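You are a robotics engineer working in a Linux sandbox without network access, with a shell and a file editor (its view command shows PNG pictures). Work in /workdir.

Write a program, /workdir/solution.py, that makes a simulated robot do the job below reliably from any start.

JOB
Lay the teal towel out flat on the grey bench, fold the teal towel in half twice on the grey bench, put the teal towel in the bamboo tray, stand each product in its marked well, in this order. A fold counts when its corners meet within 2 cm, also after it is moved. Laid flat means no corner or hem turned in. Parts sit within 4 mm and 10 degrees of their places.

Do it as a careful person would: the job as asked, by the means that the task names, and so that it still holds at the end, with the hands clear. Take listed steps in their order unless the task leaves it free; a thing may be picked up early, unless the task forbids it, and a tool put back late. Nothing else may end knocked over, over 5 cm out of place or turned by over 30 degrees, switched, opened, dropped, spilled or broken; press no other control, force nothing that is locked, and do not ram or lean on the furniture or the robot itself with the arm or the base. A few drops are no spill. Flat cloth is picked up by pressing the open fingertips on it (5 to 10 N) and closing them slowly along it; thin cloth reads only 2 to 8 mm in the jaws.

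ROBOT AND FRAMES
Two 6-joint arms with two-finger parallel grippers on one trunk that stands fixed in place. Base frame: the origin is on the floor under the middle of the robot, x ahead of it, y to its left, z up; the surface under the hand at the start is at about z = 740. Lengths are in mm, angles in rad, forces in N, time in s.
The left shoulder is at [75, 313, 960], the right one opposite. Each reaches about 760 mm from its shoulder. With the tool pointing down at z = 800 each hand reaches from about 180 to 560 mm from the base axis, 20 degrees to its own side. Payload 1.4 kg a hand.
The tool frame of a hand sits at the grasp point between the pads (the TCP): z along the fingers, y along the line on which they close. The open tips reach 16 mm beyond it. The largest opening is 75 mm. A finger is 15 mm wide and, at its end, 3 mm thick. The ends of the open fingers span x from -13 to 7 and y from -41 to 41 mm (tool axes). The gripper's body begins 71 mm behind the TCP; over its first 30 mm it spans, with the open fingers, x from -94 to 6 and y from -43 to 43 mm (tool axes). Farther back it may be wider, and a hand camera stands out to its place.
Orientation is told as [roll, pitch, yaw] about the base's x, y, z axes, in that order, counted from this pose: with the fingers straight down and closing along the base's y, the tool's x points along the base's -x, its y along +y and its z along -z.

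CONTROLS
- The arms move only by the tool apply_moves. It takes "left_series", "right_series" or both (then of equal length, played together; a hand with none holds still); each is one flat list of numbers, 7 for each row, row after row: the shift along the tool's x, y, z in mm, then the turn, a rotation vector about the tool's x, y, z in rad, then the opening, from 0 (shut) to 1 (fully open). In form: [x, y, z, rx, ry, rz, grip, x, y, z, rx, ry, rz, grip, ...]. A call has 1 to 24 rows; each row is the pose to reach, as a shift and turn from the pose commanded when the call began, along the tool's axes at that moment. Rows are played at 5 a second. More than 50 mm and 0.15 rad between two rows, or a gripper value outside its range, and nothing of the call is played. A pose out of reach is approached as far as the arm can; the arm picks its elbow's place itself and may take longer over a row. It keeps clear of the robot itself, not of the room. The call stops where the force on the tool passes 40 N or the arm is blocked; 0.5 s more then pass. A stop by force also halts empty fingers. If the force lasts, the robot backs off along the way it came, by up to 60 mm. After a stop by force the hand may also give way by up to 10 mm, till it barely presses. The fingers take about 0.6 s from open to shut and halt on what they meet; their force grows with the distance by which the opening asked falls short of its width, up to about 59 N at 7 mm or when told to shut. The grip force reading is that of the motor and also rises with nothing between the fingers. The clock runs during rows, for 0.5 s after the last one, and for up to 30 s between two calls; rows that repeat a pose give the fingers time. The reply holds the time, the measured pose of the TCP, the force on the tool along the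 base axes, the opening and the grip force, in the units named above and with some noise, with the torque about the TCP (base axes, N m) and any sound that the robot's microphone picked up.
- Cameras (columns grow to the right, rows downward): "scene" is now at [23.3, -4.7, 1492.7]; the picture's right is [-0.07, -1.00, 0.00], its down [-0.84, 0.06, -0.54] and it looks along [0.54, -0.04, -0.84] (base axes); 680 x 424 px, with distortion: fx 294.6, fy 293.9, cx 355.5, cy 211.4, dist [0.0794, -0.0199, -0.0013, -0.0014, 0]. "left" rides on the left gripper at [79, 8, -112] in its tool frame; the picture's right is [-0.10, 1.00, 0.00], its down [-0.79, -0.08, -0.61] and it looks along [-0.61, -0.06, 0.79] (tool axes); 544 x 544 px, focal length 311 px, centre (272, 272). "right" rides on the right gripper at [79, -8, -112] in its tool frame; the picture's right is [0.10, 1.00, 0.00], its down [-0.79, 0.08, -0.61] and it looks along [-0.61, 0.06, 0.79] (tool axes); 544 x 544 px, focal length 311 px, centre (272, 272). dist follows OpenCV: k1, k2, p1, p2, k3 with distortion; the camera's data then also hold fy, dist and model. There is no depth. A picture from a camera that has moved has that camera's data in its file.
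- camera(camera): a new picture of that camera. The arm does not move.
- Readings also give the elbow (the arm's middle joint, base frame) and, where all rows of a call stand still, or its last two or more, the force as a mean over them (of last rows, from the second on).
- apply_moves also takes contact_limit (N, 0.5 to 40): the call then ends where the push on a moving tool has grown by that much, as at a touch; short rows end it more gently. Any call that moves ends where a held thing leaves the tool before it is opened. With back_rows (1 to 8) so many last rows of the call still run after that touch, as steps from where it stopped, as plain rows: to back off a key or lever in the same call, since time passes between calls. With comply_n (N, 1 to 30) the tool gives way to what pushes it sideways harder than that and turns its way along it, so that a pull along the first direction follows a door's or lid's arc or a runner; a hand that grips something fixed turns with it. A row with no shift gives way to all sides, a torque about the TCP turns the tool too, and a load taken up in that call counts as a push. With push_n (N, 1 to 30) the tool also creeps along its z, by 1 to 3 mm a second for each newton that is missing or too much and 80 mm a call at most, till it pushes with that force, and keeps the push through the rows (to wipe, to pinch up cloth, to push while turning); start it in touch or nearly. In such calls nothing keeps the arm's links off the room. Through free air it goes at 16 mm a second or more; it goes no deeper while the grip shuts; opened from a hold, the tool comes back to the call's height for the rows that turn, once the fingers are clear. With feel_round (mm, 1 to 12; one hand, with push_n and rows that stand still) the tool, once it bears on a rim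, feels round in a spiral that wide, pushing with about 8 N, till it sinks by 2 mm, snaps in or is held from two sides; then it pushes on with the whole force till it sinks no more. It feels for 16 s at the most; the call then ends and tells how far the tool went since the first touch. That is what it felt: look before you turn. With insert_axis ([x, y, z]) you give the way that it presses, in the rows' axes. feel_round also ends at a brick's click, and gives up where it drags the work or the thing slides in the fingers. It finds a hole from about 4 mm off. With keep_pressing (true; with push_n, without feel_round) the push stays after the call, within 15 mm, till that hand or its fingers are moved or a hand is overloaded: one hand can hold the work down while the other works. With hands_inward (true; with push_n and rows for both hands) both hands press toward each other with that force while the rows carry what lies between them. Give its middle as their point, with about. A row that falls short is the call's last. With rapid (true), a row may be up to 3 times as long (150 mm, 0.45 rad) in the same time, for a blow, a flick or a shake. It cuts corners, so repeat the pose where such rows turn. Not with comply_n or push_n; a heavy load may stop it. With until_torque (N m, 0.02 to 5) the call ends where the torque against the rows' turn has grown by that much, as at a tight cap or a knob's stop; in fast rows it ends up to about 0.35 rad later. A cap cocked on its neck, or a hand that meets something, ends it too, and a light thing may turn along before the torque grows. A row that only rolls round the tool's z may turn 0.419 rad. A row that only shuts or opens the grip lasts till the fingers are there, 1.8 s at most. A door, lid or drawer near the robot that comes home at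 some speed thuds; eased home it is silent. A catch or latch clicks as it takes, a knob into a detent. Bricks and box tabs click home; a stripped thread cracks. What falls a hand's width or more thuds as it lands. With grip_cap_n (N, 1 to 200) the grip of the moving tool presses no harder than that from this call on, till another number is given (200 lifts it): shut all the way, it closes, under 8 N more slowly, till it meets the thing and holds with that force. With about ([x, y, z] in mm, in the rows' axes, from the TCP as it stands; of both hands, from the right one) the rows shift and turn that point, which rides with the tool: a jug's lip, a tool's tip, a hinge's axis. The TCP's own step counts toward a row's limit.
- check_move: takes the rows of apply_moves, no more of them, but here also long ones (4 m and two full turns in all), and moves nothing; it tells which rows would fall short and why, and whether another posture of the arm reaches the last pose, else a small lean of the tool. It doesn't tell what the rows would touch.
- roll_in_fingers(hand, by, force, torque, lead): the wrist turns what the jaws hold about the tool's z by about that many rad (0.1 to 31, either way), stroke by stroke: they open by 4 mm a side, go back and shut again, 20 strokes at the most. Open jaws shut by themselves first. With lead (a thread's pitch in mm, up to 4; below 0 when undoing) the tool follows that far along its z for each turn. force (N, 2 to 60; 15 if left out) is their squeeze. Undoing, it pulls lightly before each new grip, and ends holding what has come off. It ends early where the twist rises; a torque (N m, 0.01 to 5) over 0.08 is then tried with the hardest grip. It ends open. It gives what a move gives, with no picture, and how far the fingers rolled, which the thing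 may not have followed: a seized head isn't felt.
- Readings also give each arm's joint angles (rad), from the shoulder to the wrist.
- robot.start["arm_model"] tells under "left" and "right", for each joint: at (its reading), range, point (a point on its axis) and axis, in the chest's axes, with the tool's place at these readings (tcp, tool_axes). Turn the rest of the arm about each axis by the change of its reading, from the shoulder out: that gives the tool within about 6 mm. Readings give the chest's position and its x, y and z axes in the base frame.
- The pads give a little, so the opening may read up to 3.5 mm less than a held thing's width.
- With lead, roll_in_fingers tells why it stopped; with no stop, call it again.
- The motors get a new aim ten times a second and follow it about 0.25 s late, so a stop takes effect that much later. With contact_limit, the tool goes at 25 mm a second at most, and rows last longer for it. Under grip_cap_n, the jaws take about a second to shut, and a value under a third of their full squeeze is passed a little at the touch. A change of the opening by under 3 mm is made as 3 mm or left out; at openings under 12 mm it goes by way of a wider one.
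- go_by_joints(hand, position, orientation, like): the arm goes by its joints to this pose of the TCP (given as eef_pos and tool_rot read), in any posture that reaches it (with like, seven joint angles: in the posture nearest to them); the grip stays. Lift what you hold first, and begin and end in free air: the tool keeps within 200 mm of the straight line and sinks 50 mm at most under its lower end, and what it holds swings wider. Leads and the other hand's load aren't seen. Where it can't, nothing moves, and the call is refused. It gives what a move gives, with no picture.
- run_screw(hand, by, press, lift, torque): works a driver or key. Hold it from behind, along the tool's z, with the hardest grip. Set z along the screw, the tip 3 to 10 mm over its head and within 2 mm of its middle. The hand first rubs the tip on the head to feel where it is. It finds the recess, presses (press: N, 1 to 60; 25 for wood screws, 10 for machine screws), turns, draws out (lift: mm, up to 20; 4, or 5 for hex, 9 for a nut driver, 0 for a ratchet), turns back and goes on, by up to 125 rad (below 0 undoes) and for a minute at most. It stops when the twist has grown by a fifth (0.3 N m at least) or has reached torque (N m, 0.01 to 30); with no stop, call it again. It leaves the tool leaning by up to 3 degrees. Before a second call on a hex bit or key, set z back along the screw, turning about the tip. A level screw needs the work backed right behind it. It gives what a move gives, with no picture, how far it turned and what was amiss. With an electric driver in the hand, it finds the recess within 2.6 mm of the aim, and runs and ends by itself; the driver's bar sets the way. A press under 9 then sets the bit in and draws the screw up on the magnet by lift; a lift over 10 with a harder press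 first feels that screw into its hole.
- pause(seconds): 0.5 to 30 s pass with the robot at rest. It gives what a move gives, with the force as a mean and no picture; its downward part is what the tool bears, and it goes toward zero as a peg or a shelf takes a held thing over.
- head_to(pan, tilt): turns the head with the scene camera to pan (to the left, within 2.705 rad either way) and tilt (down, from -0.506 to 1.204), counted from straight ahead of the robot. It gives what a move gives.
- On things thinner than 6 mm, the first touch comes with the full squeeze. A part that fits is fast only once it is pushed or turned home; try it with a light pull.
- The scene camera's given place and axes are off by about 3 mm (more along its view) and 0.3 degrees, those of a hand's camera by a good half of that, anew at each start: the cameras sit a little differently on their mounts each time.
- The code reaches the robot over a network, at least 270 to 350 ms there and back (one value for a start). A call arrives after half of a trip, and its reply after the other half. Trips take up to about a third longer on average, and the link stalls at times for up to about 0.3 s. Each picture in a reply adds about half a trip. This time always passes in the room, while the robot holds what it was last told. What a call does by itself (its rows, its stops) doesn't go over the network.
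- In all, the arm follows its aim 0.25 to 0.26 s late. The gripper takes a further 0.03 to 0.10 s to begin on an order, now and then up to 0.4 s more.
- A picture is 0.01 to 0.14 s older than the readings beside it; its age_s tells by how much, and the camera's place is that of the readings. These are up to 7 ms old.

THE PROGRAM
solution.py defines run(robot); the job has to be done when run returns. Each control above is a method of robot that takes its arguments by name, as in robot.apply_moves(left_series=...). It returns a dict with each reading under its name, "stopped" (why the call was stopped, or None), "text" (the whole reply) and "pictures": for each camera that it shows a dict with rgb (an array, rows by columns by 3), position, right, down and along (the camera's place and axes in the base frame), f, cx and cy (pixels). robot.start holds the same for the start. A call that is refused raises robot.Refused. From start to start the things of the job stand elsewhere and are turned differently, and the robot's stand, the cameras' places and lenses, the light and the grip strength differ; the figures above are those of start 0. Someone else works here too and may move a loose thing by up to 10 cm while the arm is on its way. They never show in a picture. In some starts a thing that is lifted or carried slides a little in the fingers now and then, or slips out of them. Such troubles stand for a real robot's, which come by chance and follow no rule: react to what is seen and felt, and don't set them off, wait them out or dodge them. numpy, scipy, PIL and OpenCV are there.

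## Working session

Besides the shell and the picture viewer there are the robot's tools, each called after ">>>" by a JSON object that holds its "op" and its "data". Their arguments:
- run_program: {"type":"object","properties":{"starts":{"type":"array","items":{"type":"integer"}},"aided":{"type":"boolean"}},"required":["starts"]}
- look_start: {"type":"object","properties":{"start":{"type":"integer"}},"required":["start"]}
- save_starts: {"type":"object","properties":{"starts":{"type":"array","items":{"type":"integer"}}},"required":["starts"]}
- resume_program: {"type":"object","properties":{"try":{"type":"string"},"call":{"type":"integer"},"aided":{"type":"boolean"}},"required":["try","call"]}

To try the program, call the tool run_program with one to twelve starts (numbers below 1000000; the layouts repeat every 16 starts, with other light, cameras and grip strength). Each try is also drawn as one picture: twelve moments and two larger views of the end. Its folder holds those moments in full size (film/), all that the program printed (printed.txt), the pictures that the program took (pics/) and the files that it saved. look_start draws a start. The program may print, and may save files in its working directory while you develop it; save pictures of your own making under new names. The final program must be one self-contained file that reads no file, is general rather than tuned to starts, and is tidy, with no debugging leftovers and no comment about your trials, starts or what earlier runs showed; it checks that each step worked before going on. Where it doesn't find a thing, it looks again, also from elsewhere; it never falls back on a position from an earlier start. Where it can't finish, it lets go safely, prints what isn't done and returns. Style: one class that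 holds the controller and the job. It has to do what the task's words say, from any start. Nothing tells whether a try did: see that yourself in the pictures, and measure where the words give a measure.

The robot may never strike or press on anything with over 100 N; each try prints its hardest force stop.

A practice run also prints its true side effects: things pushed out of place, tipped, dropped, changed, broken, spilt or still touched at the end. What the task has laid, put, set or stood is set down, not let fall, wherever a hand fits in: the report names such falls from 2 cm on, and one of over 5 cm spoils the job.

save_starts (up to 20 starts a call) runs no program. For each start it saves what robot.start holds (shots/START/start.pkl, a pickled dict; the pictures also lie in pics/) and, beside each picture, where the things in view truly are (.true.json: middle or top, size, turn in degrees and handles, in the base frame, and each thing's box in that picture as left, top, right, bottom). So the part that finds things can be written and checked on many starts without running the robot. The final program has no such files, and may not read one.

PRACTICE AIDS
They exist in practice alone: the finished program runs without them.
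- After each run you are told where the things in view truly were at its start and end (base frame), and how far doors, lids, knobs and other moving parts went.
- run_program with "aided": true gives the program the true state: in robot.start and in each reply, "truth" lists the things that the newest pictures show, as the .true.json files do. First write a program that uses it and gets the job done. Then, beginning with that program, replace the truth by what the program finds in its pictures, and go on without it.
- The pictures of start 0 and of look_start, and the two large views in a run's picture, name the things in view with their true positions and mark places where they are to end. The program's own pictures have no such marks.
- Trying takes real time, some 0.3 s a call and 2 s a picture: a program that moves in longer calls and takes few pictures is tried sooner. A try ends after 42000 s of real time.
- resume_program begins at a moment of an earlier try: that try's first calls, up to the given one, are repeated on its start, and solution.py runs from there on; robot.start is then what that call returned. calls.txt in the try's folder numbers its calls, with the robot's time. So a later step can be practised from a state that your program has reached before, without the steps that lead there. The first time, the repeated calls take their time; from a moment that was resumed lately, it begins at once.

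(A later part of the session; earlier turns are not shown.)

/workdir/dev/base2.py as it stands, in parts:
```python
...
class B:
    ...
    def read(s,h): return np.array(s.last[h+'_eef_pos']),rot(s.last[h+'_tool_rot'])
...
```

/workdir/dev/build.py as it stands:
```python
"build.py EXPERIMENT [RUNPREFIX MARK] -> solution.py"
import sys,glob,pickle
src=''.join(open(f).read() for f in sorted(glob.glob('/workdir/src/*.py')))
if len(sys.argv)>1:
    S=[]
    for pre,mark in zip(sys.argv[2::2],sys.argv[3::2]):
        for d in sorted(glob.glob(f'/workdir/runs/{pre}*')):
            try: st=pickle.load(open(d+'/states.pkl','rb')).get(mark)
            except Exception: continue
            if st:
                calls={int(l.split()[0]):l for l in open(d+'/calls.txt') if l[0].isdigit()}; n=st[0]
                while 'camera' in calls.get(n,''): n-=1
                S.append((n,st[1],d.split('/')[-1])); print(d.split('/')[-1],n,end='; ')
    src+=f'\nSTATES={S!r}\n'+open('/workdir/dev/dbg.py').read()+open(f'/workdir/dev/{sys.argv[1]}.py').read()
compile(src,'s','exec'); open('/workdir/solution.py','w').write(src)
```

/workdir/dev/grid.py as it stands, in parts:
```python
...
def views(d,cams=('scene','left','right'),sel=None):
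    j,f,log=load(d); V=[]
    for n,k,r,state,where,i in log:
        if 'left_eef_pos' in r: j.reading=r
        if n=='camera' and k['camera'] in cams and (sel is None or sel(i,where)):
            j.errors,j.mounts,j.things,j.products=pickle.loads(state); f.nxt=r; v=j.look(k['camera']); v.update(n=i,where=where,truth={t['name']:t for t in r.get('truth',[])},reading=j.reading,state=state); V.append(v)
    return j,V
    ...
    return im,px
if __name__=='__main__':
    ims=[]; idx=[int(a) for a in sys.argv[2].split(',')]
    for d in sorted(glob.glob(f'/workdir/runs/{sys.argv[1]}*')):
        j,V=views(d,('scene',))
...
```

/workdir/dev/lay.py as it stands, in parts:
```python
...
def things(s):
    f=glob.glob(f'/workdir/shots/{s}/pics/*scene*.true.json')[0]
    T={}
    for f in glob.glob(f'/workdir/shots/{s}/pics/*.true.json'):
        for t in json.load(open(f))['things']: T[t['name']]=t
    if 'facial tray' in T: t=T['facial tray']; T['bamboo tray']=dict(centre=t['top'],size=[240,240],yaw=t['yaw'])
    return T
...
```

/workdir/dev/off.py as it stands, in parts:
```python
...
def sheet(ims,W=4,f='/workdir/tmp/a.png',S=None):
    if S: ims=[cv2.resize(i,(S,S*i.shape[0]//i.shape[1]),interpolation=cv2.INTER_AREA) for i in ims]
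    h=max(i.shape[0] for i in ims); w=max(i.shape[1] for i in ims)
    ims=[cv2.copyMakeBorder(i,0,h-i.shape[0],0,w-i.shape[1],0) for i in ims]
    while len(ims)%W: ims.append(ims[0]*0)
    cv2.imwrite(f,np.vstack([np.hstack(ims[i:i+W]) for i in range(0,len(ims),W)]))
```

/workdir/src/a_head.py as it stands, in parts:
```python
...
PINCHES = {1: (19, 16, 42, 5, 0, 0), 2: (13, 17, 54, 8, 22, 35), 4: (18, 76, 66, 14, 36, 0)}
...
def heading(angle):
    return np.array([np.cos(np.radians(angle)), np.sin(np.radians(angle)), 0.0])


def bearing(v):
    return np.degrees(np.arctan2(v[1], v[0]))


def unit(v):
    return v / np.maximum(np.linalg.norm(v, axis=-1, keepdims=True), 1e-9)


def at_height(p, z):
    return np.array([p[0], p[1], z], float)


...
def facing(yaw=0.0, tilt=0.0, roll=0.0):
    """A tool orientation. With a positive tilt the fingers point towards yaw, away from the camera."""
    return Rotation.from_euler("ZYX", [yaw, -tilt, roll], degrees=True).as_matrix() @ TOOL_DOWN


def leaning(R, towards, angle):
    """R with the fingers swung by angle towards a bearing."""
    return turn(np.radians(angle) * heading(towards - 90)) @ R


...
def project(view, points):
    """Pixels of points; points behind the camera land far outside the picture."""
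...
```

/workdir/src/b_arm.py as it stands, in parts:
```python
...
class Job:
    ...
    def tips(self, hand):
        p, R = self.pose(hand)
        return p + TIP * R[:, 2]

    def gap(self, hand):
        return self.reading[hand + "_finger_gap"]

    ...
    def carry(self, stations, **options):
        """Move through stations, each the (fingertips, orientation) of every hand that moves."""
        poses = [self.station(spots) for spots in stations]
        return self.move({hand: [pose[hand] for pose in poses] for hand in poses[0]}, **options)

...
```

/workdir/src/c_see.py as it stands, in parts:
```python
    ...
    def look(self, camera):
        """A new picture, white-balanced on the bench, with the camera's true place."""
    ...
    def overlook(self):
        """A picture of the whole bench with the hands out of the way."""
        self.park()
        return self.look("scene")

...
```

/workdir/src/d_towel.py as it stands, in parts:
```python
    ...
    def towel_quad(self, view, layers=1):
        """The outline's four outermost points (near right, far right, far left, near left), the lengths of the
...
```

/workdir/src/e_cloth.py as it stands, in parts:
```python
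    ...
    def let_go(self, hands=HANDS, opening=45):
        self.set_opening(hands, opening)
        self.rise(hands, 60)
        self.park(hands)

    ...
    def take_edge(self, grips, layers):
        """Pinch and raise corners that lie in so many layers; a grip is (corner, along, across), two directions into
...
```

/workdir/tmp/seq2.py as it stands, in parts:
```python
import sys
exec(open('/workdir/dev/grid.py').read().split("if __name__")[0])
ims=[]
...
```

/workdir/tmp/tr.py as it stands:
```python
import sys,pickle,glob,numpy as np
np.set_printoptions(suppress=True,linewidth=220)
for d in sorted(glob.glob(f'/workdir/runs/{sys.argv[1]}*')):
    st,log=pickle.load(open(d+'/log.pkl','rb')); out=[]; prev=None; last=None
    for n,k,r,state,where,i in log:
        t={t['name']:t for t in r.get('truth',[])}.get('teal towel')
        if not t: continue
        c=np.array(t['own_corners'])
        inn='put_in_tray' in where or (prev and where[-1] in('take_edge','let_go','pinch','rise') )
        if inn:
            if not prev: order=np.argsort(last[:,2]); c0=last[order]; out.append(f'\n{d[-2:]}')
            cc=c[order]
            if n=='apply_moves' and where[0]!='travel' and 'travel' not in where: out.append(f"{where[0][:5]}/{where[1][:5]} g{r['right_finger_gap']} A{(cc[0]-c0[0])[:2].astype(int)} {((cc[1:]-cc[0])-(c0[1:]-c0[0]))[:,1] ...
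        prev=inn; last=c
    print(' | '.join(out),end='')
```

```bash
cd /workdir && cat src/d_wares.py src/f_wares.py src/g_place.py
```

```text
    # -------------------------------------------------------------- seeing the products
    # A product's pose is six numbers: its middle, and its axis from foot to cap.

    def likeness(self, view, name, blur):
        """A map of the view's edges (by their doubled angle) and of how much it has the colour of a product's cap."""
        if blur not in view:
            smooth = cv2.GaussianBlur(np.log(view["rgb"] + 0.1).astype("f4"), (0, 0), 0.8)
            smooth += smooth - smooth.mean(2, keepdims=True)  # steps in colour count double
            gx, gy = (cv2.Sobel(smooth, -1, i, 1 - i) / 8 for i in (1, 0))
            tensor = np.dstack([(gx * gx - gy * gy).sum(2), (2 * gx * gy).sum(2)])
            tensor /= (np.linalg.norm(tensor, axis=2, keepdims=True) + 0.02 ** 2) ** 0.8
            view[blur] = cv2.GaussianBlur(tensor * cv2.erode(view["clear"], None)[..., None], (0, 0), blur)
        off = np.linalg.norm(chroma(view["rgb"]) - chroma(SHAPES[name][3]), axis=2)
        colour = view["clear"] * (view["rgb"].max(2) > 0.3) / (1 + (off / 0.2) ** 4)
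        return np.dstack([view[blur], cv2.GaussianBlur(colour, (0, 0), blur)]).astype("f4")

    def product_scores(self, view, likeness, name, poses):
        """How well a view bears out each of these poses of a product."""
        points, directions, faces, inside = product_model(name)
        middles, axes = poses[:, :3], unit(poses[:, 3:])
        towards = unit(view["eye"] - middles)
        across = unit(np.cross(towards, axes))
        frames = np.stack([across, np.cross(axes, across), axes], 1)
        pixels, ahead, within = (project(view, middles[:, None] + own @ frames)
                                 for own in (points, points + 0.5 * directions, inside))
        dx, dy = np.moveaxis(ahead - pixels, -1, 0)
        length = np.hypot(dx, dy) + 1e-6
        edges = sample(likeness, pixels)
        strength = (edges[..., 0] * (dy * dy - dx * dx) - edges[..., 1] * 2 * dx * dy) / length ** 2
        weights = length * (faces * (towards * axes).sum(1, keepdims=True) >= 0)
        return (strength * weights).sum(1) / weights.sum(1) * (0.1 + sample(likeness, within)[..., 2].mean(1))

    def surface(self, points):
        """The height of the caddy or the bench under these points."""
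        caddy = self.things["caddy"]
        own = placed((0, 0, -caddy[2]), points - at_height(caddy, 0))
        return np.where((abs(own[:, :2]) < (100, 65)).all(1), CADDY_TOP, BENCH)

    def product_prior(self, name, poses):
        """How likely these poses of a product are in themselves: it is mostly upright, and never sunk in wood."""
        rise = unit(poses[:, 3:])[:, 2]
        in_well = (rise > 0.995) & (np.linalg.norm(poses[:, :3] - self.seat(name)[:3], axis=1) < 6)
        return np.where(in_well, 1.5 + (name in self.stood),
                        (underside(name, poses) > self.surface(poses[:, :3]) - 8) * (1 + 0.3 * (rise > 0.85)))

    def fit_product(self, views, name, poses, spreads):
        """From these first guesses, the product's pose that fits the views best, and its score in each view. The
        spreads are the sizes of the changes to try, round by round."""
        chance = np.random.default_rng(0)
        for spread in spreads:
            maps = [self.likeness(view, name, max(0.5, spread * (0.3 if view["camera"] == "scene" else 0.9)))
                    for view in views]
            for _ in range(3):
                scores = np.array([self.product_scores(view, likeness, name, poses)
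                                   for view, likeness in zip(views, maps)])
                order = np.argsort(-scores.sum(0) * self.product_prior(name, poses))
                best, score = poses[order[0]], scores[:, order[0]]
                cells = np.round(poses[order[:3000], :3] / (2 * spread))
                poses = poses[order[np.sort(np.unique(cells, axis=0, return_index=True)[1])[:int(6 + 10 * spread)]]]
                changes = chance.normal(0, spread, (len(poses) * 60, 6)) * np.repeat([1, 0.04], 3)
                changes[::3, 3:] = 0
                poses = np.r_[poses, np.tile(poses, (60, 1)) + changes * chance.uniform(0.2, 1, (len(changes), 1))]
        return np.r_[best[:3], unit(best[3:])], score

    def find_product(self, views, name):
        """Search the bench for a product that stands or lies; gives its pose and its score in each view."""
        radius, height = SHAPES[name][:2]
        spots = ground(240, 800, -200, 600, 0, 5).reshape(-1, 3)
        spots[:, 2] = self.surface(spots)
        guesses = np.array([np.c_[spots + middle * UP, np.tile(axis, (len(spots), 1))] for middle, axis in
                            [(6 + height / 2, UP)] + [(3 + radius, heading(angle)) for angle in range(0, 360, 20)]])
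        caps = guesses[..., :3] + (height / 2 - 4) * guesses[..., 3:]
        cues = np.array([sample(self.likeness(view, name, 4), project(view, caps)) for view in views])
        cue = (cues[..., 2] * np.linalg.norm(cues[..., :2], axis=-1) ** 0.5).sum(0)
        guesses = guesses.reshape(-1, 6)[np.argsort(-cue.ravel())[:20000]]
        known = [self.seat(name), self.products.get(name, guesses[0])]
        return self.fit_product(views, name, np.r_[known, guesses], (4, 2.5, 1.2))

    def refine_product(self, view, name, guess, freedom):
        """Fit a product's outline to a view; the rows of freedom are the likely changes of the guessed pose.
        Gives the pose and how well its sides, its foot and its cap match."""
        amounts = np.zeros(len(freedom))
        for span in (6, 4, 3, 2, 2):
            pose = guess + amounts @ freedom
            points, normals, parts = product_outline(name, pose, view["eye"])
            spots = project(view, points)
            push = np.stack([project(view, points + 0.01 * d) - spots for d in np.eye(3)], 1) / 0.01
            across = unit((normals[..., None] * push).sum(1))
            pixels, strength, visible = self.trace(view, spots, across, span)
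            colours = sample(view["rgb"], np.array([pixels - 3 * across, pixels + 3 * across]))
            inside, outside = np.linalg.norm(chroma(colours) - chroma(SHAPES[name][3]), axis=2)
            strength *= (parts != 1) | (inside < outside + 0.12)  # the foot has the cap's colour
            error, push = ((spots - pixels) * across).sum(1), (push * across[:, None]).sum(2)
            jacobian = np.c_[push, push * ((points - pose[:3]) @ pose[3:])[:, None]] @ freedom.T
            weight = (strength > 0) * (1 + (error / (0.5 * span)) ** 2) ** -2 / (0.6 * span) ** 2
            amounts -= np.linalg.solve(np.eye(len(freedom)) + jacobian.T @ (jacobian * weight[:, None]),
                                       amounts + jacobian.T @ (weight * error))
        pose = guess + amounts @ freedom
        matches = np.bincount(parts, np.tanh(4 * strength) / (1 + error ** 2), 3)
        shares = (matches + 1) / (np.bincount(parts, visible, 3) + 3)
        return np.r_[pose[:3], unit(pose[3:])], (shares + 0.05).prod() ** (1 / 3) - 0.05

    def see_product(self, view, name, guess, freedom, reach, cost):
        """The best outline fit from first guesses within reach of this one: across it, along it and in depth.
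        Each mm that a fit lies off the guess costs it so much of its score."""
        ray = unit(guess[:3] - view["eye"])
        across = unit(np.cross(guess[3:], ray))
        axes = np.c_[[across, np.cross(ray, across), ray], np.zeros((3, 3))]
        fits = [self.refine_product(view, name, guess + shift @ axes, freedom)
                for shift in product(*(range(-size, size + 1, 4) for size in reach))]
        return max(((pose, score - cost * np.linalg.norm(pose - guess)) for pose, score in fits), key=lambda f: f[1])

    def hide_products(self, view, before=None):
        """Leave out the parts of a view that the products cover: all of them, or those that stand before one."""
        rim = np.array([heading(angle) for angle in range(0, 360, 30)])
        distances = {name: np.linalg.norm((pose[:3] - view["eye"])[:2]) for name, pose in self.products.items()}
        for name, pose in self.products.items():
            radius, height = SHAPES[name][:2]
            points = np.r_[(radius + 2) * rim - height / 2 * UP, (radius + 2) * rim + (height / 2 + 2) * UP]
            points = pose[:3] + points @ swing(UP, pose[3:]).T
            ahead = ((points - view["eye"]) @ view["axes"][:, 2]).min() > 10
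            if ahead and distances[name] < distances.get(before, np.inf):
                cv2.fillConvexPoly(view["clear"], cv2.convexHull(project(view, points).astype("i4")), 0)

    def see_caddy(self, view):
        """Fit the caddy to a close view, in which the products hide a part of it. Tells whether it was found."""
        start, clear = self.things["caddy"], view["clear"].copy()
        self.hide_products(view)
        for shift in sorted(product(range(-12, 13, 6), repeat=2), key=np.linalg.norm):
            self.things["caddy"], view["slack"] = start + [*shift, 0], np.zeros(6)
            self.aim_camera(view)
            if self.fit([view], ["caddy"], (8, 8, 5, 3, 2), slack=3)[0] > 0.6:
                break
            self.things["caddy"] = start
        view["clear"] = clear
        return self.things["caddy"] is not start

    # -------------------------------------------------------------- planning for the products

    def seat(self, name):
        """The pose of a product that stands in its well."""
        return np.r_[placed(self.things["caddy"], (*WELLS[name][:2], WELL_FLOOR + SHAPES[name][1] / 2)), UP]

    def seated(self, name):
        off = self.products[name] - self.seat(name)
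        return np.hypot(*off[:2]) < 7 and off[2] < 8 and np.linalg.norm(off[3:]) < 0.15

    def grasp(self, name, pose, spin, tilt):
        """The hand's pose on a product, tilted against the product's axis and spun about it."""
        radius, height = SHAPES[name][:2]
        towards = bearing(pose[3:] if pose[5] < 0.7 else pose[:3] - arm_base("left"))
        R = swing(UP, pose[3:]) @ facing(towards + spin, tilt)
        p = pose[:3] + (max(32, height - 30) - height / 2) * pose[3:]
        lowest = p[2] + (hand_balls(2 * radius + 18)[:12, :3] @ R[2]).min()
        return p + max(0, max(BENCH, underside(name, pose)) + 4 - lowest) * UP, R

    def clearances(self, name, pose, tilts, others):
        """For each tilt and spin of the hand on a product: how clear it is of each of the other (name, pose) and,
        last, of the furniture and the arm's own limits. Beyond 15 mm the plainer grasp is the better one."""
        table = np.full((len(tilts), len(SPINS), len(others) + 1), -99.0)
        balls = hand_balls(2 * SHAPES[name][0] + 18)
        caddy = self.things["caddy"]
        for (i, tilt), (k, spin) in product(enumerate(tilts), enumerate(SPINS)):
            p, R = self.grasp(name, pose, spin, tilt)
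            if arm_joints("left", p, R)[3] < -8 or abs(R[2, 1]) > np.hypot(*pose[3:5]) * pose[5] + 0.05:
                continue
            points = balls[:, :3] @ R.T + p
            outside = abs(placed((0, 0, -caddy[2]), points - at_height(caddy, BENCH))) - (100, 65, CADDY_TOP - BENCH)
            distances = []
            for other, other_pose in others:
                along = (points - other_pose[:3]) @ other_pose[3:]
                across = np.linalg.norm(points - other_pose[:3] - along[:, None] * other_pose[3:], axis=1)
                distances.append(np.hypot((abs(along) - SHAPES[other][1] / 2).clip(0),
                                          (across - SHAPES[other][0]).clip(0)) + 99 * (other == name))
            distances.append(np.minimum(np.linalg.norm(outside.clip(0), axis=1), points[:, 2] - BENCH - 8)
                             + 15 * (np.arange(len(balls)) < 24))  # the fingers' ends have to get close
            clear = (np.array(distances) - balls[:, 3]).min(1)
            table[i, k] = np.minimum(clear, min(15, 1.5 * self.room("left", p, R))) - (1 - R[0, 0] ** 2) - abs(tilt) / 30
        return table

    def plan(self, names):
        """The next of these products to take, in the order that keeps the hand clearest to the end: that clearance,
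        the product, and the grasp's spin and tilt."""
        others = [(name, pose) for name in SHAPES for pose in (self.products[name], self.seat(name))]
        tables = {name: [self.clearances(name, pose, TILTS, others) for pose in (self.products[name], self.seat(name))]
                  for name in names}

        @cache
        def best(waiting):
            there = [*((name in names and name not in waiting) == bool(i % 2) for i, (name, _) in enumerate(others)), True]
            options = []
            for name in waiting:
                pick, place = (table[..., there].min(2) for table in tables[name])
                clear = np.minimum(pick.max(1), place.max(1))
                rest = best(waiting - {name})[0] if len(waiting) > 1 else 0
                options.append((np.exp(-clear.max() / 4) + rest, clear.max(), name,
                                SPINS[pick[clear.argmax()].argmax()], TILTS[clear.argmax()]))
            return min(options)

        return best(frozenset(names))[1:]

    def destination(self, name, tilt, direct):
        """The pose in which a product held at this tilt is put down, the hand's orientation there, and whether that
        is directly in its well. If not, it is a free spot from which the product can be taken anew."""
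        def clear(pose, tilts):
            return self.clearances(name, pose, tilts, list(self.products.items())).min(2)

        radius, height = SHAPES[name][:2]
        pose = self.seat(name)
        direct = direct and clear(pose, [tilt]).max() > TIGHT - 3
        if not direct:
            spot = max(((x, self.lane + y) for x in (380, 450) for y in (70, 10)), key=lambda spot: min(
                120, *(np.linalg.norm(other[:2] - spot) for other in self.products.values())))
            onward = clear(pose, TILTS).max(1)
            poses = [np.r_[spot, BENCH + radius, heading(angle)] for angle in range(0, 360, 30)]
            pose = max([np.r_[spot, BENCH + height / 2, UP]] + poses, key=lambda pose: min(
                clear(pose, [tilt]).max(), np.minimum(clear(pose, TILTS).max(1), onward).max()))
        return pose, self.grasp(name, pose, SPINS[clear(pose, [tilt]).argmax()], tilt)[1], direct

    # -------------------------------------------------------------- handling the products

    def view_from(self, target, index):
        """The left hand camera's picture of a target from one of three sides."""
        far = np.linalg.norm((target - arm_base("left"))[:2]) > 480
        self.travel({"left": self.viewpoint("left", target, *(FAR_VIEWS if far else NEAR_VIEWS)[index])}, opening=OPEN)
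        return self.look("left")

    def search(self, views, name):
        """Find a product, adding views of it till enough of them agree, or of other parts of the bench."""
        places = [(420, 420), (420, 130), (620, 420), (400, -80), (620, 0), (300, 300)]
        aimed = 0
        while True:
            pose, scores = self.find_product(views, name)
            agreeing = (scores[1:] > 0.12).sum()
            if agreeing >= 2 - (name in self.stood) + (pose[5] < 0.99) or aimed == 5 or not places:
                return pose, scores
            likely = agreeing or aimed < 1 + 2 * (name in self.stood)
            views.append(self.view_from(pose[:3] if likely else at_height(places.pop(0), CADDY_TOP), aimed % 3))
            aimed += bool(likely)

    def survey_products(self):
        """Find the caddy and the products, each product in two pictures of the left hand's camera if possible."""
        views = [self.survey(["caddy"])]
        loose = [self.products[name] if self.products else self.find_product(views, name)[0]
                 for name in SHAPES if name not in self.stood]
        if loose:
            views += [self.view_from(np.median(loose, 0)[:3], i) for i in range(3)]
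        for i in range(3):
            views.append(self.view_from(at_height(self.things["caddy"], CADDY_TOP), i))
            if self.products:
                self.see_caddy(views[-1])
        if not self.products:
            self.robot.p('RECAL', self.fit(views, FURNITURE, (14, 8, 5, 3, 2, 2), ["left"]).round(2).tolist())
        for name in SHAPES:
            pose, scores = self.search(views, name)
            self.products[name] = righted(pose)
            self.stood.discard(name)
            if self.seated(name) and scores[1:].max() > 0.12:
                self.stood.add(name)
            self.robot.found(name, pose, scores)

    def lower(self, point, goal, tolerance):
        """Bring a point that rides with the left hand down to a goal. Friction holds the joints back alike whenever
        they arrive from above, so each correction is a new descent. Tells whether nothing was in the way."""
        for _ in range(5):
            p, R = self.pose("left")
            error = goal - p - R @ point
            if np.linalg.norm(error * [1, 1, 0.25]) < tolerance:
                break
            if np.linalg.norm(self.aim("left")[0] - p) > 18 or not self.move(
                    {"left": [self.aim("left", error + 18 * UP), self.aim("left", error)]}, step=10):
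                return False
        return True

    def sight(self, name, reach):
        """Correct the pose of the product that is about to be taken. Tells whether it is there and leans as thought."""
        view, guess = self.look("left"), self.products[name]
        self.hide_products(view, name)
        freedom = np.diag([5, 5, 1.5 + 3.5 * guess[5], 0.1, 0.1, 0.02])
        pose, score = self.see_product(view, name, guess, freedom[:3 if guess[5] == 1 else 6], (reach, reach, 4), 0.011)
        if score < 0.45 and reach > 4:  # it may lean more than it seemed to
            near = guess + np.random.default_rng(0).normal(size=(3000, 6)) @ freedom * 1.2
            other = self.refine_product(view, name, self.fit_product([view], name, near, (2.5, 1.2))[0], freedom)
            if other[1] > max(0.5, score + 0.15):
                pose, score = other
        self.robot.p('SIGHT', name, pose - guess, round(score, 2))
        if score > 0.27:
            self.products[name] = righted(pose)
        return score > 0.27 and np.linalg.norm(pose[3:] - guess[3:]) < 0.15

    def grips(self, name):
        """Whether the fingers are shut on the product's body."""
        return self.holds("left") and abs(self.gap("left") + 1.2 - 2 * SHAPES[name][0]) < 3

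    def pick(self, name, spin, tilt):
        """Take a product and lift it. Gives its pose in the tool's frame, or None if the hand stays empty."""
        radius, height = SHAPES[name][:2]
        p, R = self.grasp(name, self.products[name], spin, tilt)
        above = self.products[name][2] + max(radius, height / 2 * self.products[name][5]) - p[2] + 25
        if not self.travel({"left": (p + above * UP, R)}, opening=2 * radius + 18):
            return None
        if not self.sight(name, 12) or self.seated(name):
            return None
        p, R = self.grasp(name, self.products[name], spin, tilt)
        self.move({"left": [(p + (above - 4) * UP, R)]}, rest=0)
        for check in (True, False):
            if not self.lower(np.zeros(3), p, 1.8) or check and not self.sight(name, 4):
                return None
            p = self.grasp(name, self.products[name], spin, tilt)[0]
        self.play({"left": [(*self.aim("left"), 0)] * 4}, grip_cap_n=GRIP)
        held = in_tool(self.pose("left"), self.products[name]) * [1, 0, 1, 1, 0, 1]
        self.taken_at = self.aim("left")
        if self.grips(name):
            self.shift(["left"], 60 * UP, step=12)
        if self.grips(name):
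            return held
        self.set_down(self.taken_at)
        return None

    def set_down(self, pose):
        """Lower the left hand towards a pose till what it holds comes to rest, and let go."""
        if self.holds("left"):
            p, R = pose
            if np.linalg.norm((self.aim("left")[0] - p)[:2]) > 8:
                self.travel({"left": (p + 65 * UP, R)}, step=30)
            while p[2] - 10 < self.aim("left")[0][2] > self.pose("left")[0][2] - 9:
                if not self.shift(["left"], -6 * UP, step=3):
                    break
        self.set_opening(["left"], min(OPEN, self.gap("left") + 19))

    def see_held(self, view, name, held):
        """How a product lies in the fingers now, in the tool's frame; it may have slid or swung in them."""
        p, R = view["tool"]
        self.products[name] = in_base((p, R), held)
        self.hide_products(view, name)
        fits = [(self.products[name], 0.33)]
        for angle in (0, 0.12, -0.12, 0.25, -0.25):
            guess = in_base((p, turn(angle * R[:, 1]) @ R), held)
            pivot = np.r_[np.cross(R[:, 1], guess[:3] - p), np.cross(R[:, 1], guess[3:])]
            freedom = np.r_[np.c_[R.T * [[4], [1.5], [4]], np.zeros((3, 3))], [pivot * (0.05 if angle else 0.015)],
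                            [np.r_[0, 0, 0, R[:, 1] * 0.03]]]
            pose, score = self.see_product(view, name, guess, freedom, (0, 20, 8), 0.005)
            fits.append((pose, score - 0.8 * np.linalg.norm(pose[3:] @ R - held[3:])))
        self.products[name], score = max(fits, key=lambda fit: fit[1])
        self.robot.p('HELD', in_tool((p, R), self.products[name]) - held, round(score, 2))
        return in_tool((p, R), self.products[name])

    def approach(self, name, held, aside):
        """Bring the held product to just above its well, by the camera. Gives its pose in the tool's frame and the
        point that its foot is aimed at, or None for that if something has changed and it has to begin again."""
        for above in (20, 3):
            view = self.look("left")
            before, held = held, self.see_held(view, name, held)
            if not self.see_caddy(view):
                self.survey(["caddy"])
                return held, None
            if np.linalg.norm(held[3:] - before[3:]) > 0.06:
                return held, None
            if above == 3 and np.linalg.norm(held - before) < 3:
                held = (held + before) / 2
            foot = held[:3] - SHAPES[name][1] / 2 * held[3:]
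            (p, R), (seen_p, seen_R) = self.pose("left"), view["tool"]
            well = at_height(self.seat(name), CADDY_TOP)
            self.robot.note(name, seen_p + seen_R @ foot - well, seen_R @ held[3:], held, 0, view["slack"])
            well += p + R @ foot - seen_p - seen_R @ foot + placed((0, 0, bearing(-R[:, 0])), (*aside, 0))
            if not self.lower(foot, well + above * UP, 0.6 if above == 3 else 2.5):
                return held, None
        return held, well

    def place(self, name, held):
        """Stand the held product in its well, or else set it down elsewhere. Tells whether it is in the well."""
        for aside in NUDGES + (None,):
            pose, R, direct = self.destination(name, np.degrees(np.arctan2(-held[3], -held[5])), bool(aside))
            R = swing(R @ held[3:], pose[3:]) @ R
            if not direct:
                self.taken_at = pose[:3] - R @ held[:3], R
                break
            self.travel({"left": (pose[:3] - R @ held[:3] + 58 * UP, R)}, step=30)
            if not self.grips(name):
                break
            held, well = self.approach(name, held, aside)
            if well is not None:
                self.robot.note(name)
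                self.shift(["left"], -20 * UP, step=3)
                depth = well[2] - underside(name, in_base(self.pose("left"), held))
                self.robot.p('DEPTH', depth)
                if depth > 8 and self.grips(name):
                    self.set_opening(["left"], 2 * SHAPES[name][0] + 18)
                    self.products[name] = self.seat(name)
                    self.stood.add(name)
                    return True
        self.set_down(self.taken_at)
        self.products[name] = in_base(self.taken_at, held)
        return False

    def stand(self, waiting):
        """Take one of the waiting products to its well. Gives its name, and whether all is still as it was seen."""
        clear, name, spin, tilt = self.plan(waiting)
        if clear < TIGHT:
            table = self.clearances(name, self.products[name], ANY_TILTS, list(self.products.items())).min(2)
            clear, tilt, spin = table.max(), ANY_TILTS[table.max(1).argmax()], SPINS[table.max(0).argmax()]
        self.robot.p('PLAN', name, clear, spin, tilt)
        if clear < TIGHT - 10:
            return name, False
        axis = self.products[name][3:]
        held = self.pick(name, spin, tilt)
        known = np.linalg.norm(self.products[name][3:] - axis) > 0.15 if held is None else self.place(name, held)
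        self.shift(["left"], 70 * UP, step=15)
        self.robot.done(name, tilt, known)
        return name, known

    def stand_products(self):
        """Stand every product in its well."""
        tries, known = dict.fromkeys(SHAPES, 0), False
        while True:
            if not known or len(self.stood) == len(SHAPES):
                self.survey_products()
            missing = [name for name in SHAPES if name not in self.stood]
            if not missing:
                return
            if min(tries[name] for name in missing) >= 8:
                raise Unfinished("not in its well: " + ", ".join(missing))
            name, known = self.stand([name for name in missing if tries[name] < min(map(tries.get, missing)) + 3])
            tries[name] += 1
```

```bash
cd /workdir && python3 tmp/tr.py 063; echo; cat runs/063_start68/printed.txt | head -5; ls runs/063_start68 runs/063_start68/film; grep -n "MARK" runs/063_start68/out.txt
```

```text
65 | press/pinch g66.0 A[0 0] [0 0 0] | press/pinch g66.0 A[0 0] [ 0 -1  0] | pinch/take_ g15.6 A[2 0] [1 0 0] | carry/rise g15.6 A[ 3 -1] [0 0 1] | carry/drape g15.0 A[  54 -229] [2 4 7] | carry/drape g14.8 A[  89 -328] [1 1 5] | set_o/let_g g54.8 A[  89 -328] [0 1 6] | carry/rise g54.8 A[  89 -328] [1 1 6] | 
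65 | press/pinch g66.0 A[0 0] [0 0 0] | press/pinch g66.0 A[0 0] [0 0 0] | pinch/take_ g10.8 A[-12 -20] [-1 -1  0] | carry/rise g10.8 A[-14 -24] [-1 -1  0] | carry/drape g10.0 A[  24 -260] [1 2 8] | carry/drape g10.0 A[  59 -359] [-3 -3  2] | set_o/let_g g54.6 A[  59 -359] [-4 -4  2] | carry/rise g54.6 A[  59 -359] [-4 -4  2]
66 | press/pinch g66.0 A[0 0] [0 0 0] | press/pinch g66.0 A[0 0] [0 0 0] | pinch/take_ g8.3 A[ 0 11] [-1  0 -3] | carry/rise g8.0 A[ 0 11] [-1 -1 -3] | carry/drape g7.9 A[   9 -192] [-13 -15 -16] | carry/drape g7.9 A[  31 -278] [-19 -25 -26] | set_o/let_g g55.4 A[  31 -278] [-19 -25 -25] | carry/rise g55.4 A[  31 -278] [-19 -25 -25] | 
66 | press/pinch g66.0 A[0 0] [0 0 0] | press/pinch g66.0 A[0 0] [-1  0 -1] | pinch/take_ g13.6 A[-6 -6] [-2  0  2] | carry/rise g13.4 A[ -8 -19] [-2  1  5] | carry/drape g13.1 A[ -15 -243] [-9  3 13] | carry/drape g13.1 A[  10 -330] [-12  -5   4] | set_o/let_g g55.4 A[  10 -330] [-12  -5   4] | carry/rise g55.4 A[  10 -330] [-12  -5   4]
67 | press/pinch g65.8 A[0 0] [0 0 0] | press/pinch g66.0 A[0 0] [ 0  0 -1] | pinch/take_ g8.7 A[0 5] [0 0 0] | carry/rise g8.1 A[0 6] [-2 -2 -2] | carry/drape g7.8 A[  74 -227] [-1 -2  0] | carry/drape g7.8 A[  28 -316] [-8 -9 -8] | set_o/let_g g55.2 A[  28 -316] [-8 -9 -8] | carry/rise g55.2 A[  28 -316] [-8 -9 -8]
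68 | press/pinch g66.0 A[0 0] [0 0 0] | press/pinch g66.0 A[0 0] [0 0 0] | pinch/take_ g8.8 A[0 1] [0 0 0] | carry/rise g8.4 A[0 1] [-1  0  0] | carry/drape g8.1 A[  12 -243] [-2  0  2] | carry/drape g8.1 A[  40 -358] [-19 -21 -18] | set_o/let_g g55.0 A[  40 -358] [-18 -21 -18] | carry/rise g55.0 A[  40 -358] [-18 -21 -18]
70 | press/pinch g66.0 A[0 0] [0 0 0] | press/pinch g66.0 A[0 0] [0 0 0] | pinch/take_ g8.8 A[-3  0] [-1  0  0] | carry/rise g8.6 A[-3 -1] [-1  0  0] | carry/drape g8.2 A[  44 -227] [-2  0  2] | carry/drape g8.2 A[  75 -307] [-19 -20 -18] | set_o/let_g g55.2 A[  75 -307] [-19 -19 -18] | carry/rise g55.2 A[  75 -307] [-19 -19 -18] | 
70 | press/pinch g66.0 A[0 0] [0 0 0] | press/pinch g66.0 A[0 0] [0 0 0] | pinch/take_ g12.6 A[-5  4] [ 0 -1 -1] | carry/rise g12.4 A[-5  2] [ 1  0 -1] | carry/drape g8.6 A[  46 -230] [16  2  2] | carry/drape g8.6 A[  80 -333] [36  0 -6] | set_o/let_g g55.2 A[  80 -333] [36  0 -5] | carry/rise g55.2 A[  80 -333] [36  0 -5]
72 | press/pinch g66.3 A[0 0] [0 0 0] | press/pinch g66.3 A[0 0] [0 0 0] | pinch/take_ g13.6 A[-5 -9] [-1 -1  0] | carry/rise g13.3 A[-7 -8] [-1  0  1] | carry/drape g12.9 A[ -29 -260] [-1  4  7] | carry/drape g12.9 A[  18 -365] [-2 -3  2] | set_o/let_g g55.4 A[  17 -365] [-2 -3  2] | carry/rise g55.4 A[  17 -365] [-2 -3  3]
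74 | press/pinch g65.5 A[0 0] [0 0 0] | press/pinch g65.5 A[0 0] [0 0 0] | pinch/take_ g8.8 A[-2  3] [-1  0  0] | carry/rise g8.5 A[-2  2] [0 0 0] | carry/drape g8.4 A[  32 -244] [0 1 3] | carry/drape g8.4 A[  77 -385] [-16 -16 -13] | set_o/let_g g55.2 A[  77 -385] [-16 -16 -12] | carry/rise g55.2 A[  77 -385] [-16 -16 -12]
76 | press/pinch g66.0 A[0 0] [0 0 0] | press/pinch g66.0 A[0 0] [ 0 -1  0] | pinch/take_ g8.3 A[-14   3] [-2 -2 -1] | carry/rise g8.1 A[-18  -2] [-3 -2  0] | carry/drape g7.8 A[  65 -239] [-3 -1  4] | carry/drape g7.5 A[  27 -332] [-10  -5  -2] | set_o/let_g g55.1 A[  27 -332] [-10  -5  -2] | carry/rise g55.1 A[  27 -332] [-10  -5  -2]
77 | press/pinch g65.9 A[0 0] [0 0 0] | press/pinch g65.9 A[ 0 -1] [1 1 1] | pinch/take_ g8.9 A[-9  0] [0 1 2] | carry/rise g8.5 A[-9 -1] [-1  0  1] | carry/drape g8.1 A[ -14 -229] [ 2 -1  1] | carry/drape g8.1 A[ -37 -324] [ -6 -13 -11] | set_o/let_g g54.8 A[ -37 -324] [ -6 -13 -11] | carry/rise g54.8 A[ -37 -324] [ -6 -13 -11]
79 | press/pinch g65.7 A[0 0] [0 0 0] | press/pinch g65.7 A[0 0] [ 0 -1  0] | pinch/take_ g9.0 A[-11  -2] [-3 -3 -1] | carry/rise g8.8 A[-11  -7] [-5 -4 -1] | carry/drape g8.8 A[  -4 -254] [-4 -2  4] | carry/drape g8.8 A[  17 -370] [-16 -14  -7] | set_o/let_g g54.5 A[  17 -369] [-17 -15  -7] | carry/rise g54.5 A[  17 -369] [-16 -15  -7]
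0.99 195 | f1 [[7,-7],[-14,1]] | f2 [[6,-6],[-7,-1],[-16,-5]] 22 | stroked [[7,-8],[-6,-1],[-9,-1]] 17 | slid [[7,-8],[-6,-2],[-9,-2]] 16 | tray [[9,-26],[-1,-22],[-8,-19]] 27 | 381
EXC RuntimeError('long')
runs/063_start68:
calls.txt
film
film.png
log.pkl
out.txt
pics
printed.txt
solution.py
states.pkl

runs/063_start68/film:
00_0s.png
01_28s.png
02_73s.png
03_104s.png
04_139s.png
05_196s.png
06_267s.png
07_375s.png
08_434s.png
09_479s.png
10_577s.png
11_644s.png
21:==== MARK cal 13 27.2 30
123:==== MARK smooth 78 195.3 455
165:==== MARK f1 99 238.1 565
181:==== MARK turned 110 266.5 601
223:==== MARK f2 131 308.6 711
235:==== MARK stroked 138 329.0 752
244:==== MARK slid 145 345.4 780
259:==== MARK tray 157 374.9 871
```

```bash
cd /workdir && cat > dev/x18.py <<'EOF'
def fmt(x): return str(np.round(x).astype(int).tolist()).replace(' ','')
def main(j,s):
    q,L,a=j.towel_quad(j.overlook(),3)
    c0=np.array(s.truth['teal towel']['own_corners']); o=np.argsort(c0[:,2]); c0=c0[o]
    def st(tag):
        j.look('right'); j.look('scene'); c=np.array(s.truth['teal towel']['own_corners'])[o]
        print(tag,j.gap('right'),fmt(j.tips('right')),fmt(c[0]),fmt(((c[1:]-c[0])-(c0[1:]-c0[0]))[:,1]))
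    along, across = unit(q[3] - q[0]), unit(q[1] - q[0])
    rise=j.rise
    def r(*a): st('pinched'); return rise(*a)
    j.rise=r
    holding = j.take_edge({"right": (q[0], along, across)}, 4); del j.rise
    st('risen')
    tray = j.things["tray"]; yaw = (tray[2] + 45) % 90 - 45
    def station(back, z, lean=20):
        return {"right": (at_height(tray, z) + back * heading(yaw + 90) + (holding["right"][0] - 78) * heading(yaw), leaning(facing(yaw), yaw + 90, lean))}
    j.carry([{"right": (at_height(j.tips("right"), 790), leaning(facing(bearing(across)), bearing(along), 25))}],step=12); st('790')
    for w in ((110,815),(60,811),(20,808),(-5,806),(-25,805),(-35,785,24),(-45,765,28)):
        j.carry([station(*w)],step=12); st(str(w))
    j.let_go(['right'],55); st('end')
EOF
python3 dev/build.py x18 063_start68 slid
```

```text
063_start68 144; 
```

>>> {"op": "resume_program", "data": {"try": "063_start68", "call": 144, "aided": true}}

```text
start 68: the program ran to its end; ended at 395 s after 40 calls; force stops 0; side effects: none; picture: runs/065_start68/film.png
truly, at the start (base frame, mm): teal towel middle [404.0, 1.0, 758.0], its own corners [[280.0, -23.0, 743.0], [403.0, -98.0, 743.0], [526.0, -28.0, 743.0], [370.0, 110.0, 743.0]], 35% lying open; grey bench top [600.0, -55.0, 740.0], turned -90.0 degrees; facial tray top [365.0, -434.0, 745.0], turned -77.0 degrees; facial caddy middle [647.0, 181.0, 750.0], turned 169.0 degrees; small cleanser bottle middle [468.0, 219.0, 792.0], turned -97.0 degrees; small toner bottle middle [460.0, 152.0, 788.0], turned -97.0 degrees; small serum bottle middle [477.0, 287.0, 781.0], turned -97.0 degrees; small mask jar middle [392.0, 160.0, 769.0], turned -97.0 degrees; small cream jar middle [409.0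, 295.0, 768.0], turned -97.0 degrees; small eye gel vial middle [401.0, 228.0, 776.0], turned -97.0 degrees; goods board middle [435.0, 224.0, 744.0], turned -97.0 degrees
truly, at the end (base frame, mm): teal towel middle [367.0, -430.0, 759.0], its own corners [[276.0, -360.0, 750.0], [272.0, -383.0, 755.0], [281.0, -378.0, 761.0], [288.0, -373.0, 766.0]], 27% lying open; grey bench top [600.0, -55.0, 740.0], turned -90.0 degrees; facial tray top [365.0, -434.0, 745.0], turned -77.0 degrees; facial caddy middle [647.0, 181.0, 750.0], turned 169.0 degrees; small cleanser bottle middle [468.0, 219.0, 792.0], turned -97.0 degrees; small toner bottle middle [460.0, 152.0, 788.0], turned -97.0 degrees; small serum bottle middle [477.0, 287.0, 781.0], turned -97.0 degrees; small mask jar middle [392.0, 160.0, 769.0], turned -97.0 degrees; small cream jar middle [409.0, 295.0, 768.0], turned -97.0 degrees; small eye gel vial middle [401.0, 228.0, 776.0], turned -97.0 degrees; bamboo tray middle [365.0, -434.0, 751.0], turned -77.0 degrees; goods board middle [435.0, 224.0, 744.0], turned -97.0 degrees
pinched 8.6 [337,-91,749] [235,0,745] [0,0,0]
risen 8.4 [337,-93,773] [236,-1,745] [0,0,1]
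790 8.1 [336,-89,789] [237,-4,745] [-1,0,1]
(110, 815) 8.1 [338,-319,817] [247,-245,743] [-1,1,4]
(60, 811) 8.1 [350,-366,812] [255,-274,744] [-10,-8,-5]
(20, 808) 8.1 [359,-405,809] [259,-310,764] [-14,-17,-13]
(-5, 806) 8.1 [365,-430,807] [269,-342,759] [-10,-10,-5]
(-25, 805) 8.1 [370,-449,806] [275,-355,749] [-13,-13,-8]
(-35, 785, 24) 8.4 [372,-462,786] [275,-356,750] [-13,-13,-9]
(-45, 765, 28) 8.4 [375,-473,768] [276,-360,750] [-15,-17,-14]
end 55.0 [263,-471,943] [276,-360,750] [-14,-17,-13]
```

```bash
cd /workdir && cat > tmp/v65.py <<'EOF'
import sys
exec(open('/workdir/dev/grid.py').read().split("if __name__")[0])
j,V=views('/workdir/runs/'+sys.argv[1],('right',))
ims=[]
for v in V[1:]:
    im=(v['rgb'][...,::-1]*230).clip(0,255).astype('u1')
    c=np.array(v['truth']['teal towel']['own_corners']); c=c[np.argsort(c[:,2])]
    for p,col in zip(project(v,c),[(0,0,255),(0,200,255),(255,0,0),(255,0,255)]): cv2.circle(im,tuple(p.astype(int).tolist()),3,col,-1)
    cv2.putText(im,str(v['n']),(3,26),0,.9,(0,0,0),2); ims.append(im)
sheet(ims,4,S=400)
EOF
python3 tmp/v65.py 065_start68
```

```text
(no output)
```

View /workdir/tmp/a.png

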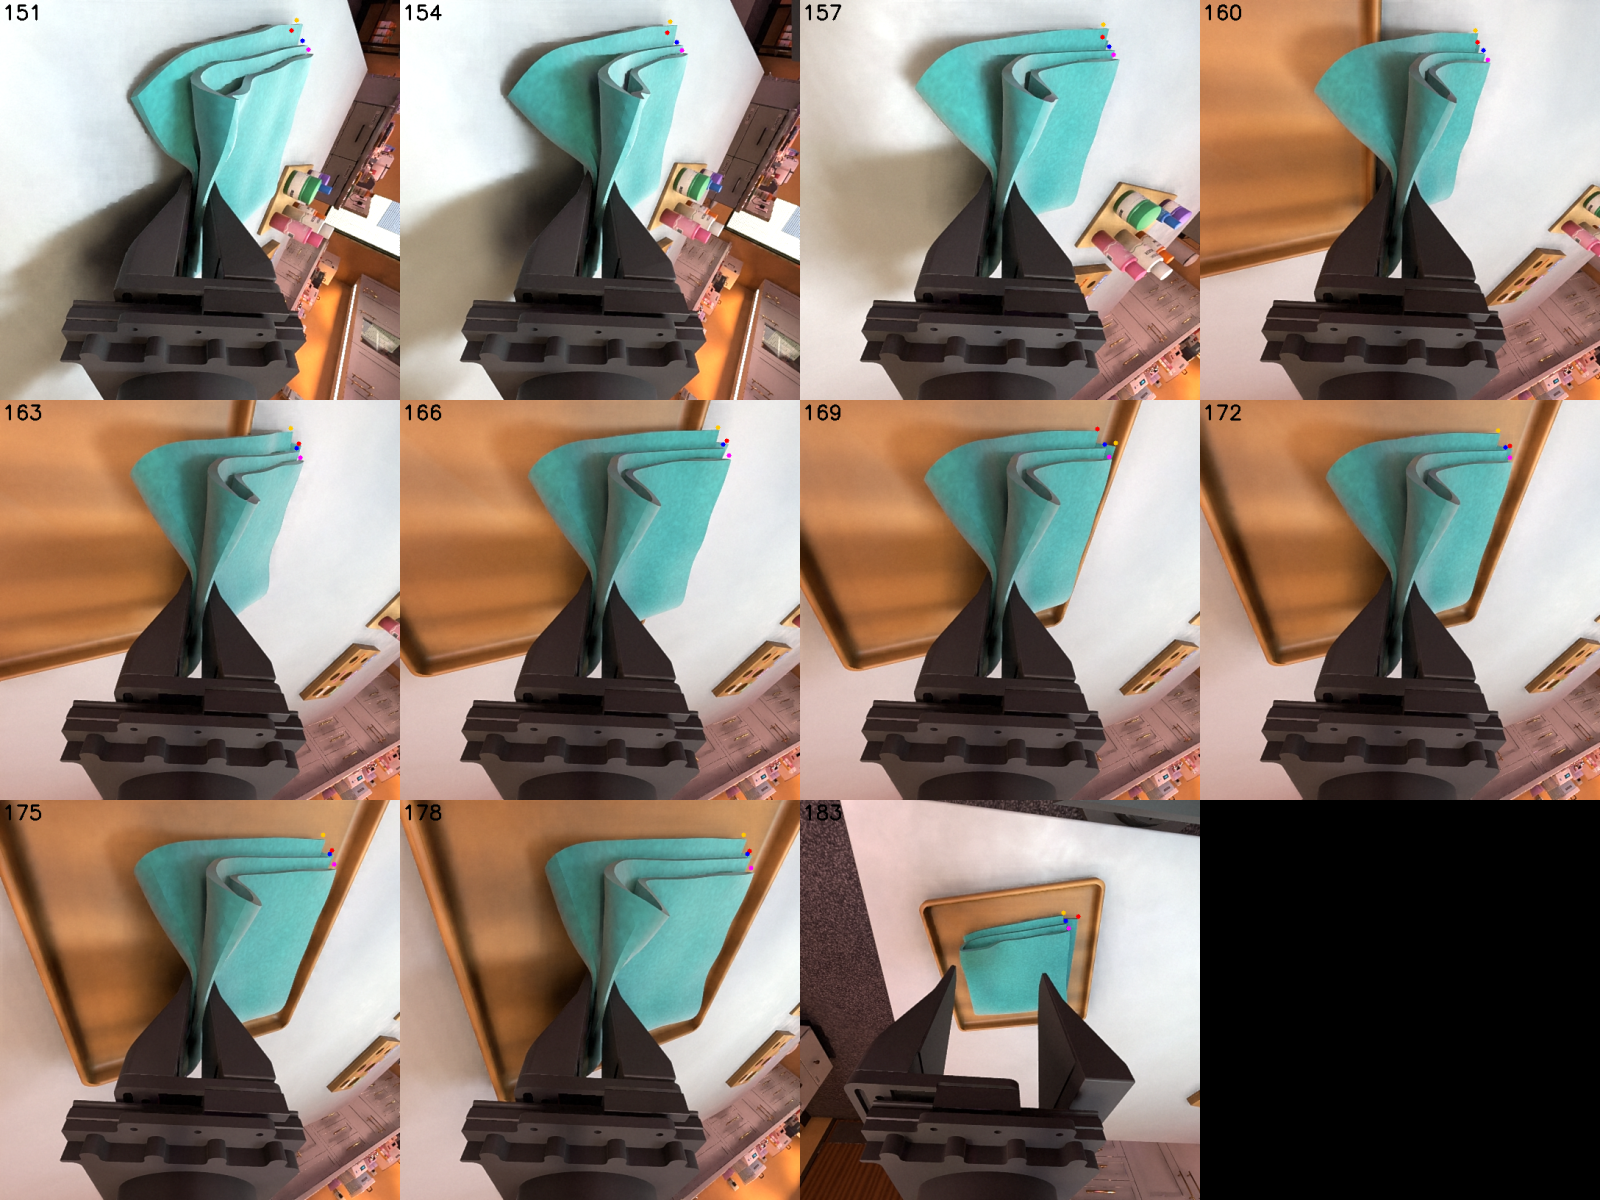

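```bash
cd /workdir && cat > dev/x18.py <<'EOF'
def fmt(x): return str(np.round(x).astype(int).tolist()).replace(' ','')
ACROSS=45; WAY=((110,815),(60,811),(20,808),(-25,805),(-45,765,28))
def main(j,s):
    PINCHES[4]=(18,ACROSS,66,14,36,0)
    q,L,a=j.towel_quad(j.overlook(),3)
    c0=np.array(s.truth['teal towel']['own_corners']); o=np.argsort(c0[:,2]); c0=c0[o]
    def st(tag):
        j.look('right'); c=np.array(s.truth['teal towel']['own_corners'])[o]
        print(tag,j.gap('right'),fmt(c[0]),fmt(((c[1:]-c[0])-(c0[1:]-c0[0]))[:,:2]))
    along, across = unit(q[3] - q[0]), unit(q[1] - q[0])
    holding = j.take_edge({"right": (q[0], along, across)}, 4)
    st('risen')
    tray = j.things["tray"]; yaw = (tray[2] + 45) % 90 - 45
    def station(back, z, lean=20):
        return {"right": (at_height(tray, z) + back * heading(yaw + 90) + (holding["right"][0] - 78) * heading(yaw), leaning(facing(yaw), yaw + 90, lean))}
    j.carry([{"right": (at_height(j.tips("right"), 790), leaning(facing(bearing(across)), bearing(along), 25))}],step=12)
    for w in WAY:
        j.carry([station(*w)],step=12); st(str(w))
    j.let_go(['right'],55); st('end')
EOF
python3 dev/build.py x18 063_start68 slid
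```

```text
063_start68 144; 
```

>>> {"op": "resume_program", "data": {"try": "063_start68", "call": 144, "aided": true}}

```text
start 68: the program ran to its end; ended at 385 s after 23 calls; force stops 0; side effects: none; picture: runs/066_start68/film.png
truly, at the start (base frame, mm): teal towel middle [404.0, 1.0, 758.0], its own corners [[280.0, -23.0, 743.0], [403.0, -98.0, 743.0], [526.0, -28.0, 743.0], [370.0, 110.0, 743.0]], 35% lying open; grey bench top [600.0, -55.0, 740.0], turned -90.0 degrees; facial tray top [365.0, -434.0, 745.0], turned -77.0 degrees; facial caddy middle [647.0, 181.0, 750.0], turned 169.0 degrees; small cleanser bottle middle [468.0, 219.0, 792.0], turned -97.0 degrees; small toner bottle middle [460.0, 152.0, 788.0], turned -97.0 degrees; small serum bottle middle [477.0, 287.0, 781.0], turned -97.0 degrees; small mask jar middle [392.0, 160.0, 769.0], turned -97.0 degrees; small cream jar middle [409.0, 295.0, 768.0], turned -97.0 degrees; small eye gel vial middle [401.0, 228.0, 776.0], turned -97.0 degrees; goods board middle [435.0, 224.0, 744.0], turned -97.0 degrees
truly, at the end (base frame, mm): teal towel middle [360.0, -431.0, 758.0], its own corners [[265.0, -369.0, 751.0], [263.0, -391.0, 755.0], [272.0, -384.0, 760.0], [279.0, -381.0, 766.0]], 27% lying open; grey bench top [600.0, -55.0, 740.0], turned -90.0 degrees; facial tray top [365.0, -434.0, 745.0], turned -77.0 degrees; facial caddy middle [647.0, 181.0, 750.0], turned 169.0 degrees; small cleanser bottle middle [468.0, 219.0, 792.0], turned -97.0 degrees; small toner bottle middle [460.0, 152.0, 788.0], turned -97.0 degrees; small serum bottle middle [477.0, 287.0, 781.0], turned -97.0 degrees; small mask jar middle [392.0, 160.0, 769.0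], turned -97.0 degrees; small cream jar middle [409.0, 295.0, 768.0], turned -97.0 degrees; small eye gel vial middle [401.0, 228.0, 776.0], turned -97.0 degrees; bamboo tray middle [365.0, -434.0, 751.0], turned -77.0 degrees; goods board middle [435.0, 224.0, 744.0], turned -97.0 degrees
risen 8.6 [237,5,745] [[-1,0],[-1,-1],[2,-2]]
(110, 815) 8.4 [243,-242,743] [[-1,-5],[-1,-3],[1,-2]]
(60, 811) 8.4 [245,-280,743] [[2,-10],[1,-6],[3,-4]]
(20, 808) 8.4 [250,-313,762] [[3,-12],[1,-14],[4,-11]]
(-25, 805) 8.4 [266,-361,751] [[2,-11],[0,-10],[4,-5]]
(-45, 765, 28) 8.4 [266,-370,752] [[2,-12],[0,-14],[4,-12]]
end 55.0 [265,-369,751] [[3,-13],[1,-14],[5,-12]]
```

```bash
cd /workdir && cat > tmp/v66.py <<'EOF'
import sys
exec(open('/workdir/dev/grid.py').read().split("if __name__")[0])
ims=[]
for run,idx in (('065_start68',(1,4,9)),('066_start68',(1,3,6))):
    j,V=views('/workdir/runs/'+run,('right',))
    for i in idx:
        v=V[i]; im=((v['rgb'][...,::-1]).clip(0,1.2)**0.7*215).clip(0,255).astype('u1')[0:400,100:500]
        cv2.putText(im,str(v['n']),(3,26),0,.9,(0,0,0),2); ims.append(im)
sheet(ims,3,S=600)
EOF
python3 tmp/v66.py
```

```text
(no output)
```

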